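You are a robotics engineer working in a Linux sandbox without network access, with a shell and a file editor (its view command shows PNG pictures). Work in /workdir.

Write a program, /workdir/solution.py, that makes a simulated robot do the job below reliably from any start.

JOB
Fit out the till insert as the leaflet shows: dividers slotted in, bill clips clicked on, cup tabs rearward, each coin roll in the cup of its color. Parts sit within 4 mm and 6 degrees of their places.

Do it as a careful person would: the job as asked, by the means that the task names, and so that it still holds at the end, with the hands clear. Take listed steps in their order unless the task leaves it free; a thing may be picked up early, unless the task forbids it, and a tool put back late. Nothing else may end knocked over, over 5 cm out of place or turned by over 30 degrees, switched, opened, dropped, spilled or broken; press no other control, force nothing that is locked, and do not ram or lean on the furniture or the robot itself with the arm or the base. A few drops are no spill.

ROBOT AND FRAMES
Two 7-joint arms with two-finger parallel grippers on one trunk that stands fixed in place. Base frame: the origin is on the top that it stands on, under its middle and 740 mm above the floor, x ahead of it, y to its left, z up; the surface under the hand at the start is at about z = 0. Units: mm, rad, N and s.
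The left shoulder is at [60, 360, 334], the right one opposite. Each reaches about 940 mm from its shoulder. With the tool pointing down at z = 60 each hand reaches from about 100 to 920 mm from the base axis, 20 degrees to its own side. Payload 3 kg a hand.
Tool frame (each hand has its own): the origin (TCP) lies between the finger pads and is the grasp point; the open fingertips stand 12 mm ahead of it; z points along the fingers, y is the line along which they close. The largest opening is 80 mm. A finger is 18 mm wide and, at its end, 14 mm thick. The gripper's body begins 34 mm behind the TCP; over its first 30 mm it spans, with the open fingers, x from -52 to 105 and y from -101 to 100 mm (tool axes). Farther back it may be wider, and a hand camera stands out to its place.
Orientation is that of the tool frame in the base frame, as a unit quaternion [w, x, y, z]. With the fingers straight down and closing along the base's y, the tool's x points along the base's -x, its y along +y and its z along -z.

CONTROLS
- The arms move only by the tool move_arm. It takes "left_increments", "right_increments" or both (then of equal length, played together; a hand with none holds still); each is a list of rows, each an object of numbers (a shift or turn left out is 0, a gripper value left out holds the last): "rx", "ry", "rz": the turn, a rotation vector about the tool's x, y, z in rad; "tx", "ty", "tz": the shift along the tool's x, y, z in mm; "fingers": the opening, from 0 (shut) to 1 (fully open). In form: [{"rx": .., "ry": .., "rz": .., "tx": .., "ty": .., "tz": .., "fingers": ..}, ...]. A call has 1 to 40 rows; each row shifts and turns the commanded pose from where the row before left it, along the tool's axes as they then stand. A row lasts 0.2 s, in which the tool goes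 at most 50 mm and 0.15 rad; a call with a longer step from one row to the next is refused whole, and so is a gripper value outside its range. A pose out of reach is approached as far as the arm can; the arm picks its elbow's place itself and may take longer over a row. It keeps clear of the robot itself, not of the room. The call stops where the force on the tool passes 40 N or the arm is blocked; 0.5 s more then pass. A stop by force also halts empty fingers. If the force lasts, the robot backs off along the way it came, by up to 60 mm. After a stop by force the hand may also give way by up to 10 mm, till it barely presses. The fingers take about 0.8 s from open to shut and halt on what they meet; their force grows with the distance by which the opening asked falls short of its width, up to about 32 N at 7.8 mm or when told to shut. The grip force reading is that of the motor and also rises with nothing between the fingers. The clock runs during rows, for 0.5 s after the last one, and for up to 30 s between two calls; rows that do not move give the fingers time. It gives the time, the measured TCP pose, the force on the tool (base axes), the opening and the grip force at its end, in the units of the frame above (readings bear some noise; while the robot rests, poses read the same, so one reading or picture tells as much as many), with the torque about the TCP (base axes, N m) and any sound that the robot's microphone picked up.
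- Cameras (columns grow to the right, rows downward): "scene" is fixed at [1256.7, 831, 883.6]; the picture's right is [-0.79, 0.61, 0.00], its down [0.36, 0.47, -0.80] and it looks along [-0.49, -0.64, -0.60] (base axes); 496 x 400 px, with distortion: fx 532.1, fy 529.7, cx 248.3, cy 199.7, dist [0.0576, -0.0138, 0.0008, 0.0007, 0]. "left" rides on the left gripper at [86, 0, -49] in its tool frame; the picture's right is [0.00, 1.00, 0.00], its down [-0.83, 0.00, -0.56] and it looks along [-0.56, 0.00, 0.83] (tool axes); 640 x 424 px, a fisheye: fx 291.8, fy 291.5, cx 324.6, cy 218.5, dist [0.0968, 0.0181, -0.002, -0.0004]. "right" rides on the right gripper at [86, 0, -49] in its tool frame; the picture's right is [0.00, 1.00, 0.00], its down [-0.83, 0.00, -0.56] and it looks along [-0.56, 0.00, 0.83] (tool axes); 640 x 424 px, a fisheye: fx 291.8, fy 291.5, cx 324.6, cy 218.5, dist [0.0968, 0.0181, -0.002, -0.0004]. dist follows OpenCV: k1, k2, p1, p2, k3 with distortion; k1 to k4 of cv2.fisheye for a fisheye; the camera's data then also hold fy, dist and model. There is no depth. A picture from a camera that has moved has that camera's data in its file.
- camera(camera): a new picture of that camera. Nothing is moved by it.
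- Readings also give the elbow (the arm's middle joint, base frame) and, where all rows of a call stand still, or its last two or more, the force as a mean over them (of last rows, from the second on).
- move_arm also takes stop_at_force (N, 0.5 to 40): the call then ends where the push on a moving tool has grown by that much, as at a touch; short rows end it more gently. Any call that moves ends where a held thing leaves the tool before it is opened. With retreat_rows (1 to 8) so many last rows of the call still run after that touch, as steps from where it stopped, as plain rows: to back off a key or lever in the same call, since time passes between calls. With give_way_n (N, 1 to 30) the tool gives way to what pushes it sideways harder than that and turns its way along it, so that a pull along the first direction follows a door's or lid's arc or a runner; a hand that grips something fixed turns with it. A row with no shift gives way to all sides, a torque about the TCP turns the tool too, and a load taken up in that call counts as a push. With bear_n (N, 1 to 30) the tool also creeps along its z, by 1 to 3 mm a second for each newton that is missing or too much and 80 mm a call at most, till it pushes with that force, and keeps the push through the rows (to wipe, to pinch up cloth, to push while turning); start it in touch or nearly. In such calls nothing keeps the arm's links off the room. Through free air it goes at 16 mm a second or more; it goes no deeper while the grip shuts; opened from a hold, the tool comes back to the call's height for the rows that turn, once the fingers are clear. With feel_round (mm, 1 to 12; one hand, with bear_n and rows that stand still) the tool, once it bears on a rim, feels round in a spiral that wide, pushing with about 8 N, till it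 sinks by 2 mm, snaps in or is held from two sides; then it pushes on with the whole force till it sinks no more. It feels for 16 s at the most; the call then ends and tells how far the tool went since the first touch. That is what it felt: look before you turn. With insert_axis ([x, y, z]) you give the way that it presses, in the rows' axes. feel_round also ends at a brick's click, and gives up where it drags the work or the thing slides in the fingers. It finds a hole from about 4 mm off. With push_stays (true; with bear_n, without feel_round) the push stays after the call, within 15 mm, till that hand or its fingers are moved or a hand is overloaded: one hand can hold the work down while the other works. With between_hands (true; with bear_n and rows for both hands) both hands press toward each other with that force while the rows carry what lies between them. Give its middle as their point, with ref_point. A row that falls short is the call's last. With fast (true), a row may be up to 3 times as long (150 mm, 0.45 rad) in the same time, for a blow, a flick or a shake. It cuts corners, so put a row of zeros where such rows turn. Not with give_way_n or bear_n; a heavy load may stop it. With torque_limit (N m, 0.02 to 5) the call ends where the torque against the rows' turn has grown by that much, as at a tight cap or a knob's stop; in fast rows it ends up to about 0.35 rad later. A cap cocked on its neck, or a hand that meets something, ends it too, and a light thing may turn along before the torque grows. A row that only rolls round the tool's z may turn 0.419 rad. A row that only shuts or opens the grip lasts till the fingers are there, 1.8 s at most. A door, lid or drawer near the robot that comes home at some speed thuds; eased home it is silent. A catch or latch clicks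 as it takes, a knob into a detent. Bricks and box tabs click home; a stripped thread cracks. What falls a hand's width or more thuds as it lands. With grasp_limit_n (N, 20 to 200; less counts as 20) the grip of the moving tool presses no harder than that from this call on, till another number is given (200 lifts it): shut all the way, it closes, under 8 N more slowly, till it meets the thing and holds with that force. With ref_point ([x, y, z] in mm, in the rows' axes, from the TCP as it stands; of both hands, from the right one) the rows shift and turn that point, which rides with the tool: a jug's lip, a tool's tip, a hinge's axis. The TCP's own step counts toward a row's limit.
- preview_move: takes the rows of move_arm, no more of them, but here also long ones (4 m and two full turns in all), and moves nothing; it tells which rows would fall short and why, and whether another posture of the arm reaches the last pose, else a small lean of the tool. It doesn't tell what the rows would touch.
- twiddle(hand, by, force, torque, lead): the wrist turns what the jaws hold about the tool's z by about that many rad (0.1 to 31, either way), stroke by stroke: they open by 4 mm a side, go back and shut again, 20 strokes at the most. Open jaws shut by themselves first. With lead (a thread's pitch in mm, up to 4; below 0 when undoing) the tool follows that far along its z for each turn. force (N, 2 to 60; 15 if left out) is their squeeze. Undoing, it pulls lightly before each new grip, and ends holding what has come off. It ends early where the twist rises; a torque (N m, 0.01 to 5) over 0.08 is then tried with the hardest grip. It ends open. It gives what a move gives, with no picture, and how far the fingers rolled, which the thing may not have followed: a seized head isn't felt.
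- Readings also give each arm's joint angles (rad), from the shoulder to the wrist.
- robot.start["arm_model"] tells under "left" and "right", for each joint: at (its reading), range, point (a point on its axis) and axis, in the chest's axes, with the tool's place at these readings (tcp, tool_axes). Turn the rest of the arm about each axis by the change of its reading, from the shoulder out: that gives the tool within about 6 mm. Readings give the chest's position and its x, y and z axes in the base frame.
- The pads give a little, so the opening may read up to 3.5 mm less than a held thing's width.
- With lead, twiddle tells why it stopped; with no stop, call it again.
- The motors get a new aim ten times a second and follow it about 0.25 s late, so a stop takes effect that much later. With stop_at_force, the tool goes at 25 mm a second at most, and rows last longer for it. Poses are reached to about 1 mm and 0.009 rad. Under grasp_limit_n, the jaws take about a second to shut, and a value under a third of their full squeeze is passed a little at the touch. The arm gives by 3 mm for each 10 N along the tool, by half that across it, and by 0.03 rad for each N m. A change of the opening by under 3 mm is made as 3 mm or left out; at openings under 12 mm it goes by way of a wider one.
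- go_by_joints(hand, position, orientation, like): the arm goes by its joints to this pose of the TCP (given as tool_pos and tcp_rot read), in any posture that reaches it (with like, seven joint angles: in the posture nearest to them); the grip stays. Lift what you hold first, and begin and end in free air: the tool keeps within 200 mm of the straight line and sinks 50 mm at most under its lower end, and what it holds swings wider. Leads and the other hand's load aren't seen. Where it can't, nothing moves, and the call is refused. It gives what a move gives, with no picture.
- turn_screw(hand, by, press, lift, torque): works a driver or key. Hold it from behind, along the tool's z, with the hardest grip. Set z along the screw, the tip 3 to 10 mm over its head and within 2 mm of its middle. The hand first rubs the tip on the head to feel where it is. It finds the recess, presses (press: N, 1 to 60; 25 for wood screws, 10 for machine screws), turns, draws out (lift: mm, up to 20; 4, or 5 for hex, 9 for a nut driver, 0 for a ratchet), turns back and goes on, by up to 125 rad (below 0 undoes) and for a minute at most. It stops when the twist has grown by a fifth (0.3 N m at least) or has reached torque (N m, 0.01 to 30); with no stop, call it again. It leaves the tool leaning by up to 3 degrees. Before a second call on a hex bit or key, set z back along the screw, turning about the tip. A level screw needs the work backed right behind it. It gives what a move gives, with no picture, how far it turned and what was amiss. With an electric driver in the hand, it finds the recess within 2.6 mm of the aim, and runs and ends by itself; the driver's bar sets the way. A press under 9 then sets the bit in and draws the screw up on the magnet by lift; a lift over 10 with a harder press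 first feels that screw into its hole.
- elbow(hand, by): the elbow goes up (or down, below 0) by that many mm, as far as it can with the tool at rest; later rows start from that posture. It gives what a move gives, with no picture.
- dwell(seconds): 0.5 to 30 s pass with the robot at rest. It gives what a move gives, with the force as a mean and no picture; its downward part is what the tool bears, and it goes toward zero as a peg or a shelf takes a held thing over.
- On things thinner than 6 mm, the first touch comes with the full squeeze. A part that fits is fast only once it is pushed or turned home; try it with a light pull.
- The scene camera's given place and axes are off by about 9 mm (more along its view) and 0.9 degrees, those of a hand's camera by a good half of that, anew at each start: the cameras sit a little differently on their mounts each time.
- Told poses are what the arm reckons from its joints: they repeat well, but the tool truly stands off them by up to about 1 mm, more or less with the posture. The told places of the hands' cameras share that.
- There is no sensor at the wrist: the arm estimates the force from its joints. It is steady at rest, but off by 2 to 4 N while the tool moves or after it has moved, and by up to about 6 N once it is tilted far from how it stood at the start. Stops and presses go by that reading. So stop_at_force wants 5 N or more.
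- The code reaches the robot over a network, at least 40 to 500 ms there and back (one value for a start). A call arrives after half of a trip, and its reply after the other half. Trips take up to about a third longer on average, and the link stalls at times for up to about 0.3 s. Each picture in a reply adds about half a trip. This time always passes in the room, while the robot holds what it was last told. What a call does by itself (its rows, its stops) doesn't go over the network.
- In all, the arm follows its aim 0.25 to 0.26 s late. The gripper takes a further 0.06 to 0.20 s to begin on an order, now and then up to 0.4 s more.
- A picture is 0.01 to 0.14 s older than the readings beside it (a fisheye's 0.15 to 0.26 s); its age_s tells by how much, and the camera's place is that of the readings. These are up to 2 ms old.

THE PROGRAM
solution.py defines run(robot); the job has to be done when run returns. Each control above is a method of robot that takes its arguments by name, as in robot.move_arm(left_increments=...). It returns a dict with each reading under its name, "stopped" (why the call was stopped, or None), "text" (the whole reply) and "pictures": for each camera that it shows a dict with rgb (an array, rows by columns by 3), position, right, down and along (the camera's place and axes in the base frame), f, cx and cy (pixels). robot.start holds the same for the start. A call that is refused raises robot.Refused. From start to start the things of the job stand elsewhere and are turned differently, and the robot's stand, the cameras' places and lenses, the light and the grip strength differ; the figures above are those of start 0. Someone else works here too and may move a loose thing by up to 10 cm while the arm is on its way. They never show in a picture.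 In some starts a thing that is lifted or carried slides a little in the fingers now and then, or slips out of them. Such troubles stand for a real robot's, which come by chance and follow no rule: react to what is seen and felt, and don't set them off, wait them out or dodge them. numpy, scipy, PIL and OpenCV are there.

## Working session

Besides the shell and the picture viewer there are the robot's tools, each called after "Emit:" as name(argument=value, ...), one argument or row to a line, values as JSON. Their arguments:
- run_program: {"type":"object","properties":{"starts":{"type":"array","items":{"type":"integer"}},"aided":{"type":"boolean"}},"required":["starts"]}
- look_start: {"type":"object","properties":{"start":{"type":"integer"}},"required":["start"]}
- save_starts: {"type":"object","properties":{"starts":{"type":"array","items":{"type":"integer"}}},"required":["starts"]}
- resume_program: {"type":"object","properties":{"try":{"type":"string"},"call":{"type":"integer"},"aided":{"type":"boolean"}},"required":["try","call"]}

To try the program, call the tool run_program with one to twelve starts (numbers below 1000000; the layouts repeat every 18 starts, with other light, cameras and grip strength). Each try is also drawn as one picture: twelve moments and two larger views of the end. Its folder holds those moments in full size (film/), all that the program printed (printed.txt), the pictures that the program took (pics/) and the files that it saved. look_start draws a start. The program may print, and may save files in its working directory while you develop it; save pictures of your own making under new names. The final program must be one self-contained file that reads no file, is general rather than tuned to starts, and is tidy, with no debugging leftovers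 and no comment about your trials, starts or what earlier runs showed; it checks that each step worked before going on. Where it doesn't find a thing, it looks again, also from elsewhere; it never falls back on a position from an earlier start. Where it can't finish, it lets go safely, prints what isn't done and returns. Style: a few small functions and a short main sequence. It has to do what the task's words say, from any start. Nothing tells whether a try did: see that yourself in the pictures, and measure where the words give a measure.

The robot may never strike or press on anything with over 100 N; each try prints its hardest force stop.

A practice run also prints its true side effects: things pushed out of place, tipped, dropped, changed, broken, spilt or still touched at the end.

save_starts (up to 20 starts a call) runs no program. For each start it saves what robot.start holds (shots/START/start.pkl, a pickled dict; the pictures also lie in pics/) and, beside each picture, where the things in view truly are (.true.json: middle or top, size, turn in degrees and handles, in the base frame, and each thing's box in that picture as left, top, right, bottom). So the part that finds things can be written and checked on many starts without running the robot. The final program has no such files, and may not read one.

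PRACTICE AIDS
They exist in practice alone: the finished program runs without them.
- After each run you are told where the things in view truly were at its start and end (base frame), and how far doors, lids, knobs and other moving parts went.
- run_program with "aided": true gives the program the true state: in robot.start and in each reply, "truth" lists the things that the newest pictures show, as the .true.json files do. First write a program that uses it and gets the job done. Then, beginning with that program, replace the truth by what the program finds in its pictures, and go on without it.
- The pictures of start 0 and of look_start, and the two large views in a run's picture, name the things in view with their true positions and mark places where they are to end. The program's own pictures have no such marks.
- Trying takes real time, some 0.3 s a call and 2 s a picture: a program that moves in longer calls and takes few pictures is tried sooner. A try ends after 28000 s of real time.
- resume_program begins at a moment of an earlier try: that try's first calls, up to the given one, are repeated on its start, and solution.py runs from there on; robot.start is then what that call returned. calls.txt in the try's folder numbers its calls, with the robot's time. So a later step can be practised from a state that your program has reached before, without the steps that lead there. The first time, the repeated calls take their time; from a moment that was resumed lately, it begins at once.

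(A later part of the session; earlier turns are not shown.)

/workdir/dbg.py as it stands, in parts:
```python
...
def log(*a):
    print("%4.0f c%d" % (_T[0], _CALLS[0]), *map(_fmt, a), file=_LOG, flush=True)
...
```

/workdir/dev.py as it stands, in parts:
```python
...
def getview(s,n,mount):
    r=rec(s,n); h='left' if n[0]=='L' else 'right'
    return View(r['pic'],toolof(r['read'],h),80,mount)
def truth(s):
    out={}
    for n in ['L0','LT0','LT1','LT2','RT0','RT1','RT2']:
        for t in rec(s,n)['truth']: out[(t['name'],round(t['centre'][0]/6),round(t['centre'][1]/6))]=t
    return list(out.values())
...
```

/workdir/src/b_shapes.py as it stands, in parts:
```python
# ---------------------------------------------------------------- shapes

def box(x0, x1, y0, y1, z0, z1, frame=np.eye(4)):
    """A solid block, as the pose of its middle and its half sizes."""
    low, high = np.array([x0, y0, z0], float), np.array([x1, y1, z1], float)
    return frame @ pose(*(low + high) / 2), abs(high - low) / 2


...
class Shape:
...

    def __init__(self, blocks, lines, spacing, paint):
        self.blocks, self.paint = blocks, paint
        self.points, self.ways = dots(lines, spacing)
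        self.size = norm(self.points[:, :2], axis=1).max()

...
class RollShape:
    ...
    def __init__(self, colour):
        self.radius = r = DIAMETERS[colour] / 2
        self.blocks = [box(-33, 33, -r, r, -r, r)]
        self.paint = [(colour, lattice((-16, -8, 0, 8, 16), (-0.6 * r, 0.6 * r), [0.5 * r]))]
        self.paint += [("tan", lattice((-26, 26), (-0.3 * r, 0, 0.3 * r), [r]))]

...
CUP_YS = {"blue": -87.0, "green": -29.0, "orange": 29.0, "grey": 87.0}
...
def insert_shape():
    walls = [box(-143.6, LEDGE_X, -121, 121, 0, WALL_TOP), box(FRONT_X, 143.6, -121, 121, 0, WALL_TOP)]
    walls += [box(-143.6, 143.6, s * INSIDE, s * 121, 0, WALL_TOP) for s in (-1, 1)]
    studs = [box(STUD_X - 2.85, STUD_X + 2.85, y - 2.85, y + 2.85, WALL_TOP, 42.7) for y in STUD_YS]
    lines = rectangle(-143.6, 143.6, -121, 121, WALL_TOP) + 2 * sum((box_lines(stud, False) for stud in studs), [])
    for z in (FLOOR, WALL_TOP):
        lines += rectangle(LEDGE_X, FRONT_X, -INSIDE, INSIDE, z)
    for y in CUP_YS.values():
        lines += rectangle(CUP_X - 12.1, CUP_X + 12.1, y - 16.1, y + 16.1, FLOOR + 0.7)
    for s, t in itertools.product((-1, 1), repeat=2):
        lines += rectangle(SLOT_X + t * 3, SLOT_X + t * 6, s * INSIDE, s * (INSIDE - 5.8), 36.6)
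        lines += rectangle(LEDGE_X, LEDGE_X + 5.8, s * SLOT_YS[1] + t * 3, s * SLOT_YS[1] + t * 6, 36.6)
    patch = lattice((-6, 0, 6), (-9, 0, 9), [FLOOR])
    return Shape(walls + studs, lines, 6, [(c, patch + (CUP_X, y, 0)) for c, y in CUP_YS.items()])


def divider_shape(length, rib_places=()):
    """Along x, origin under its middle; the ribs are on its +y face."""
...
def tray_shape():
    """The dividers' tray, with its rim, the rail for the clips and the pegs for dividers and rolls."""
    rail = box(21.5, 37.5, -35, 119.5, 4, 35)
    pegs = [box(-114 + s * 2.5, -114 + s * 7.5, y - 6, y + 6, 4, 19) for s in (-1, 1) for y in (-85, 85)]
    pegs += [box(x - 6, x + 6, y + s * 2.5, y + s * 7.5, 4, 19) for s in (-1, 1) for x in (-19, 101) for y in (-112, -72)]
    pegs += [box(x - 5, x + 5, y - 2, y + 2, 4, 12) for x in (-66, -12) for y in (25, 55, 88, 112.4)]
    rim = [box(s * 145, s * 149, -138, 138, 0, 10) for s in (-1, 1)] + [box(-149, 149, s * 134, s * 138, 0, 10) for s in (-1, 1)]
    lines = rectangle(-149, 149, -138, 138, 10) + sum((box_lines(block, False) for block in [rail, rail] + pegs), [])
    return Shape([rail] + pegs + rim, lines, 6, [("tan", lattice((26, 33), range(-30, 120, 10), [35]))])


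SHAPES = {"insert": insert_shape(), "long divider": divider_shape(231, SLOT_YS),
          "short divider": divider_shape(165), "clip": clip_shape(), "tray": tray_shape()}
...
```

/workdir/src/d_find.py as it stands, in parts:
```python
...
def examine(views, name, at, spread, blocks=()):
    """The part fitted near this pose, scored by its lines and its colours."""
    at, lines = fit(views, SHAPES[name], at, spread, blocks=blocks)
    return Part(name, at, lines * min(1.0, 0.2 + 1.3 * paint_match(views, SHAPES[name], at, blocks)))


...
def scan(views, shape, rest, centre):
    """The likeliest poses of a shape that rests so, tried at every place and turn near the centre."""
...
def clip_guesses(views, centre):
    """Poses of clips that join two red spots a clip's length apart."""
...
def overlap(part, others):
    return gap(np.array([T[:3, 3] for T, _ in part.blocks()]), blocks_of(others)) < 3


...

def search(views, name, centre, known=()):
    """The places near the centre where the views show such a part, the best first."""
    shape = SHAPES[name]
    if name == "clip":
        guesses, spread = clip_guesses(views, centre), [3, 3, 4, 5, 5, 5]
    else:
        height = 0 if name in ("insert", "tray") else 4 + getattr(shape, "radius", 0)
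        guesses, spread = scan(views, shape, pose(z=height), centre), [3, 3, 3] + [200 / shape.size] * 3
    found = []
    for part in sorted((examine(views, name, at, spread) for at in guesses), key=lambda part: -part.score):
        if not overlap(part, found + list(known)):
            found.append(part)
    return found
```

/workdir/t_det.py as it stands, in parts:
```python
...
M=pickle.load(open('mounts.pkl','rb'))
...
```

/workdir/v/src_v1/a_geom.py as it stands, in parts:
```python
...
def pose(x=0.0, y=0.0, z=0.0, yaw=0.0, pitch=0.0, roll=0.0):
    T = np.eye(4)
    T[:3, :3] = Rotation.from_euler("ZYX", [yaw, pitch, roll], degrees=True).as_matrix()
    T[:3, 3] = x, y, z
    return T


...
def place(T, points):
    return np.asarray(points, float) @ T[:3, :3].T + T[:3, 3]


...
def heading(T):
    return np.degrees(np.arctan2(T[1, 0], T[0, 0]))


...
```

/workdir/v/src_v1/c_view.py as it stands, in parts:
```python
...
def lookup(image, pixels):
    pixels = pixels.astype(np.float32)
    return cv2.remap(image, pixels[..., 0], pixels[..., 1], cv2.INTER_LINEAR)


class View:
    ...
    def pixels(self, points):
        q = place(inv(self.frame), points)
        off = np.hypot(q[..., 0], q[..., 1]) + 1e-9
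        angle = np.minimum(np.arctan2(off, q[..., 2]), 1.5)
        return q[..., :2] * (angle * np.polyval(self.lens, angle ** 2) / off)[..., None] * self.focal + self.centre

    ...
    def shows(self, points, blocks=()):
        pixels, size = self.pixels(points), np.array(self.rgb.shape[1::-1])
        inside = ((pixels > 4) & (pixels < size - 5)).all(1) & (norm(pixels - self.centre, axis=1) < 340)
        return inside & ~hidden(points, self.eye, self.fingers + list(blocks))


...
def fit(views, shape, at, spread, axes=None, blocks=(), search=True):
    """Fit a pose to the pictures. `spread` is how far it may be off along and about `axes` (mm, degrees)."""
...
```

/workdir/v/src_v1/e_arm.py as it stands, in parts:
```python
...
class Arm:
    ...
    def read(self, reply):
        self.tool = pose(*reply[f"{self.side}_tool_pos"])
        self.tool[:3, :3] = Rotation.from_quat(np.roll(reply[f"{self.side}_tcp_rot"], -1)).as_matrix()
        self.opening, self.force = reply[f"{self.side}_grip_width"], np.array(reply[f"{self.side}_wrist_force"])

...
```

View /workdir/v/a.png

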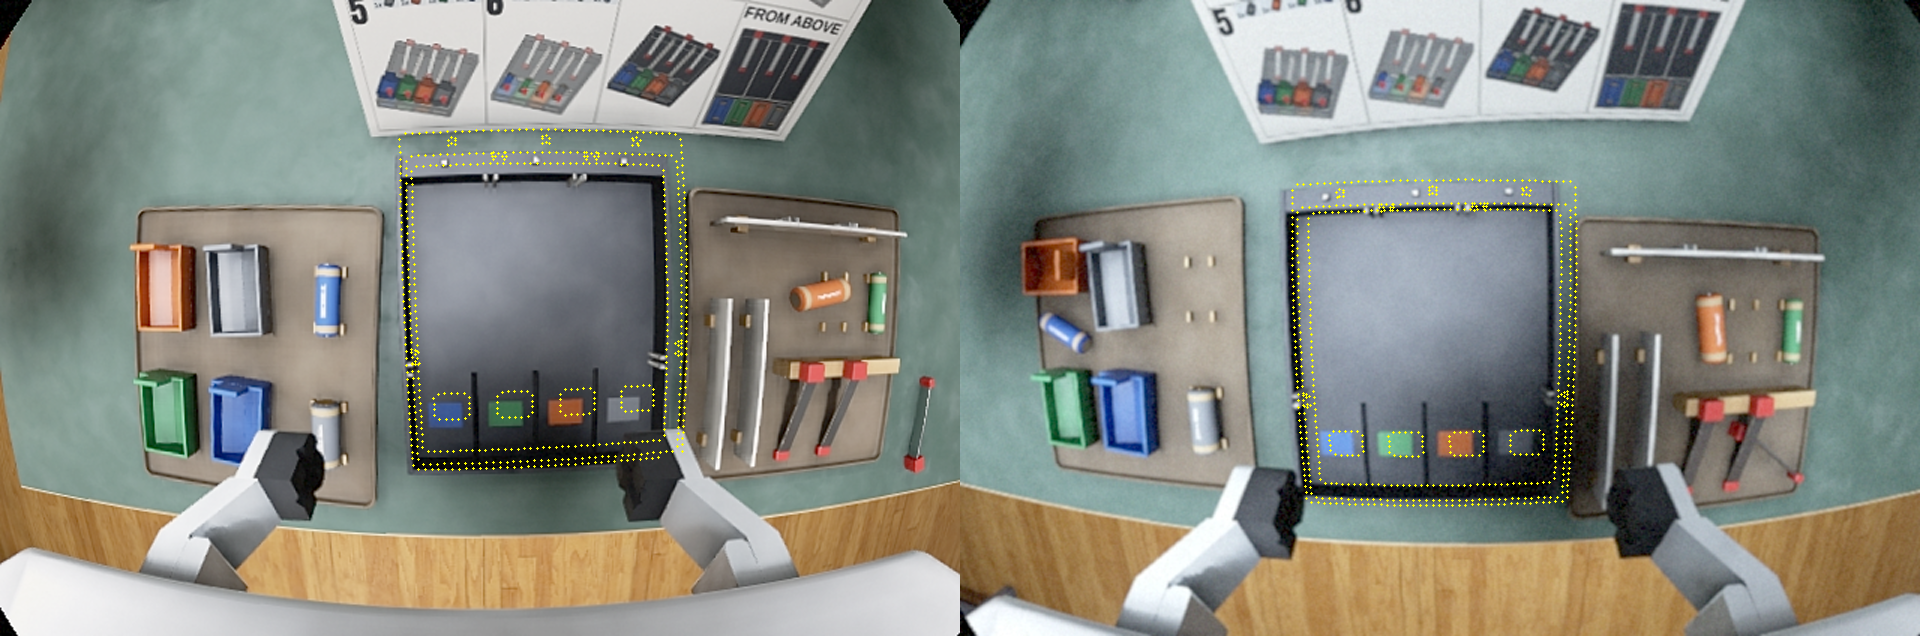

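```bash
cd /workdir; python3 - <<'E'
p='src/d_find.py'; s=open(p).read()
a=s.index('def search')
s=s[:a]+'''def search(views, name, centre, known=()):
    """The places near the centre where the views show such a part, the best first."""
    shape = SHAPES[name]
    if name == "clip":
        guesses, spread = clip_guesses(views, centre), [3, 3, 4, 5, 5, 5]
    else:
        guesses, spread = scan(views, shape, pose(z=shape.rest), centre), [3, 3, 3] + [200 / shape.size] * 3
    parts = [examine(views, name, at, spread) for at in guesses]
    if name in ("insert", "tray"):
        best = max(parts, key=lambda part: part.score)
        for yaw in (0, 90, 180, 270):
            at, _ = fit(views, shape, pose(*best.at[:2, 3], 0, heading(best.at) + yaw), [14, 14, 5, 0, 0, 2.5])
            parts.append(examine(views, name, at, spread))
    found = []
    for part in sorted(parts, key=lambda part: -part.score):
        if not overlap(part, found + list(known)):
            found.append(part)
    return found


'''
open(p,'w').write(s)
p='src/b_shapes.py'; s=open(p).read()
s=s.replace('''    def __init__(self, blocks, lines, spacing, paint):
        self.blocks, self.paint = blocks, paint''','''    def __init__(self, blocks, lines, spacing, paint, rest=TRAY_FLOOR):
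        self.blocks, self.paint, self.rest = blocks, paint, rest''')
s=s.replace('''        self.blocks = [box(-33, 33, -r, r, -r, r)]''','''        self.blocks, self.rest = [box(-33, 33, -r, r, -r, r)], TRAY_FLOOR + r''')
s=s.replace('for c, y in CUP_YS.items()])\n\n\ndef divider','for c, y in CUP_YS.items()], 0)\n\n\ndef divider')
s=s.replace('range(-30, 120, 10), [35]))])','range(-30, 120, 10), [35]))], 0)')
s=s.replace('''# ---------------------------------------------------------------- shapes
''','''# ---------------------------------------------------------------- shapes

TRAY_FLOOR = 4.0

''')
open(p,'w').write(s)
E
python3 t_det.py tray,insert | cut -c1-75
```

```text
18 tray          5.8s  | 0.48 [-0.7 -2.5 -1.5] y1 t0/0
19 tray          5.7s  | 0.60 [-0.7  1.5 -2.5] y-0 t1/0
20 tray          5.9s  | 0.34 [ 3.1  2.2 -3.4] y-180 t2/0
21 tray          6.0s  | 0.55 [-1.  -1.1 -1.7] y0 t0/0
22 tray          6.1s  | 0.50 [-2.1 -1.6 -2. ] y0 t0/0
23 tray          5.9s  | 0.53 [-2.7 -1.4 -1.8] y-0 t0/0
24 tray          6.6s  | 0.60 [-4.2  0.4 -1.9] y0 t1/0 | 0.16 FALSE[478. 31
25 tray          6.5s  | 0.58 [-0.4 -1.  -2. ] y0 t1/0
26 tray          6.3s  | 0.38 [ 4.1  1.6 -9.3] y180 t0/0 | 0.30 FALSE[558. 
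27 tray          6.7s  | 0.55 [ 0.5  0.6 -2.1] y0 t1/0
28 tray          7.1s  | 0.50 [-1.3 -1.8 -1.9] y-0 t0/0 | 0.19 FALSE[550. 2
29 tray          6.0s  | 0.35 [-0.1  2.  -5.9] y-179 t0/0 | 0.26 FALSE[542.
30 tray          6.6s  | 0.50 [ 0.7  1.1 -2. ] y0 t0/0 | 0.15 FALSE[547. 19
31 tray          6.9s  | 0.52 [ 1.7 -0.3 -2.1] y1 t1/0
32 tray          6.4s  | 0.42 [-0.2 -0.6 -1.3] y0 t0/0
33 tray          6.4s  | 0.35 [-0.6  0.7 -2.2] y1 t0/0 | 0.25 FALSE[554. 36
34 tray          5.9s  | 0.33 FALSE[578. 337.] | 0.20 FALSE[563. 316.]
35 tray          5.5s  | 0.55 [-0.5  1.8 -0.9] y-0 t0/0 | 0.27 FALSE[580. 3
18 insert        3.4s  | 0.72 [-2.4 -8.1  9.5] y-0 t0/0 | 0.09 FALSE[534. 2
19 insert        3.3s  | 0.64 [ 2.9  4.4 -3. ] y-1 t0/0 | 0.10 FALSE[516. 3
20 insert        3.1s  | 0.70 [-10.1  -1.1  -5.1] y-0 t1/0 | 0.06 FALSE[ 49
21 insert        3.2s  | 0.68 [-7.3  1.5  1.5] y1 t0/0 | 0.07 FALSE[479. 24
22 insert        2.9s  | 0.46 [-12.    0.4  -0.7] y0 t0/0 | 0.11 FALSE[527.
23 insert        3.0s  | 0.66 [-2.1  0.  12.4] y-1 t0/0 | 0.10 FALSE[519. 3
24 insert        3.0s  | 0.51 [ 0.7  1.7 -1.3] y-0 t1/0 | 0.08 FALSE[492. 3
25 insert        2.7s  | 0.61 [-2.1 -1.3  5. ] y-1 t0/0 | 0.09 FALSE[531. 2
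26 insert        2.9s  | 0.69 [ 0.3 -4.9 -5.5] y1 t0/0 | 0.12 FALSE[550. 32
27 insert        2.9s  | 0.71 [ 1.5 -1.  -2.5] y-0 t0/0 | 0.10 FALSE[508. 3
28 insert        2.6s  | 0.62 [ 0.9  3.  -7.3] y0 t0/0 | 0.07 FALSE[529. 25
29 insert        2.9s  | 0.69 [-0.3 -0.2 -1.6] y1 t0/0 | 0.09 FALSE[520. 32
30 insert        3.3s  | 0.72 [-1.7 -5.7  5.4] y-0 t1/0 | 0.07 FALSE[504. -
31 insert        3.1s  | 0.69 [-5.9 -5.1  2.5] y0 t0/0 | 0.08 FALSE[523. 26
32 insert        3.2s  | 0.65 [ 0.8 -2.2 -0.9] y-0 t0/0 | 0.08 FALSE[536. 3
33 insert        2.8s  | 0.71 [-7.1  4.4  1.1] y-0 t1/0 | 0.06 FALSE[526. 3
34 insert        3.0s  | 0.71 [ 2.1  3.7 -6.3] y-1 t0/0 | 0.09 FALSE[526.  
35 insert        3.2s  | 0.71 [ 1.5  0.8 -4.1] y-1 t0/0 | 0.08 FALSE[540. 3
```

```bash
cd /workdir; sed -i 's/\[("tan", lattice((26, 33), range(-30, 120, 10), \[35\]))\], 0)/[("tan", lattice(range(-135, 136, 45), range(-120, 121, 40), [4]))], 0)/' src/b_shapes.py; python3 t_det.py tray | cut -c1-75
```

```text
18 tray          5.8s  | 0.52 [-0.6 -2.5 -1.5] y1 t0/0 | 0.21 FALSE[536. 25
19 tray          6.4s  | 0.60 [-0.7  1.5 -2.6] y-0 t1/0
20 tray          6.3s  | 0.56 [-0.7  1.7 -0.8] y0 t0/0
21 tray          5.8s  | 0.58 [-1.  -1.1 -1.7] y0 t0/0
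22 tray          5.9s  | 0.62 [-2.2 -1.7 -1.9] y0 t0/0
23 tray          6.3s  | 0.37 [-2.5 -1.3 -2.7] y-0 t1/0 | 0.14 FALSE[573. 3
24 tray          6.0s  | 0.35 [-4.2  0.4 -1.9] y0 t1/0 | 0.15 FALSE[478. 31
25 tray          6.3s  | 0.58 [-0.4 -1.  -2. ] y0 t1/0
26 tray          6.3s  | 0.56 [ 0.3 -1.3 -1.7] y-0 t0/0
27 tray          6.1s  | 0.60 [ 0.5  0.6 -2.1] y0 t1/0
28 tray          6.0s  | 0.48 [-1.3 -1.8 -1.9] y-0 t0/0 | 0.21 [-5.2 -0.3  
29 tray          5.7s  | 0.59 [-1.3 -0.8 -1.6] y1 t0/0
30 tray          6.4s  | 0.40 [ 0.7  1.1 -2. ] y0 t0/0
31 tray          6.2s  | 0.59 [ 1.7 -0.3 -2.1] y1 t1/0
32 tray          6.2s  | 0.55 [-0.3 -0.5 -1.2] y0 t0/0
33 tray          6.1s  | 0.58 [-0.6  0.7 -2.2] y1 t0/0
34 tray          6.3s  | 0.59 [-0.6 -1.7 -2.1] y0 t0/0
35 tray          5.6s  | 0.61 [-0.5  1.8 -0.9] y-0 t0/0 | 0.24 FALSE[580. 3
```

```bash
cd /workdir; python3 - <<'E'
from t_det import *
for s in range(18,36):
    T=[t for t in truth(s) if t['name']=='divider tray'][0]; at=pose(*T['centre'][:2],0,T['yaw']-90)
    out=[]
    for k in range(3):
        v=getview(s,'LT%d'%k,M[s,'L'][0]); P=place(at,SHAPES['tray'].paint[0][1]); P=P[v.shows(P)]
        L=np.log(lookup(v.rgb,v.pixels(P)[None])[0]+8); out.append(np.median(L[:,::2]-L[:,1:2],0))
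    print(s,np.mean(out,0),end='; ')
E
```

```text
18 [ 0.13 -0.09]; 19 [ 0.11 -0.15]; 20 [ 0.17 -0.15]; 21 [ 0.12 -0.11]; 22 [ 0.11 -0.12]; 23 [-0.   -0.02]; 24 [ 0.02 -0.  ]; 25 [ 0.12 -0.15]; 26 [ 0.15 -0.14]; 27 [ 0.1  -0.12]; 28 [ 0.05 -0.08]; 29 [ 0.19 -0.2 ]; 30 [ 0.06 -0.04]; 31 [ 0.06 -0.11]; 32 [ 0.1 -0.1]; 33 [ 0.12 -0.12]; 34 [ 0.17 -0.19]; 35 [ 0.15 -0.14]; 
```

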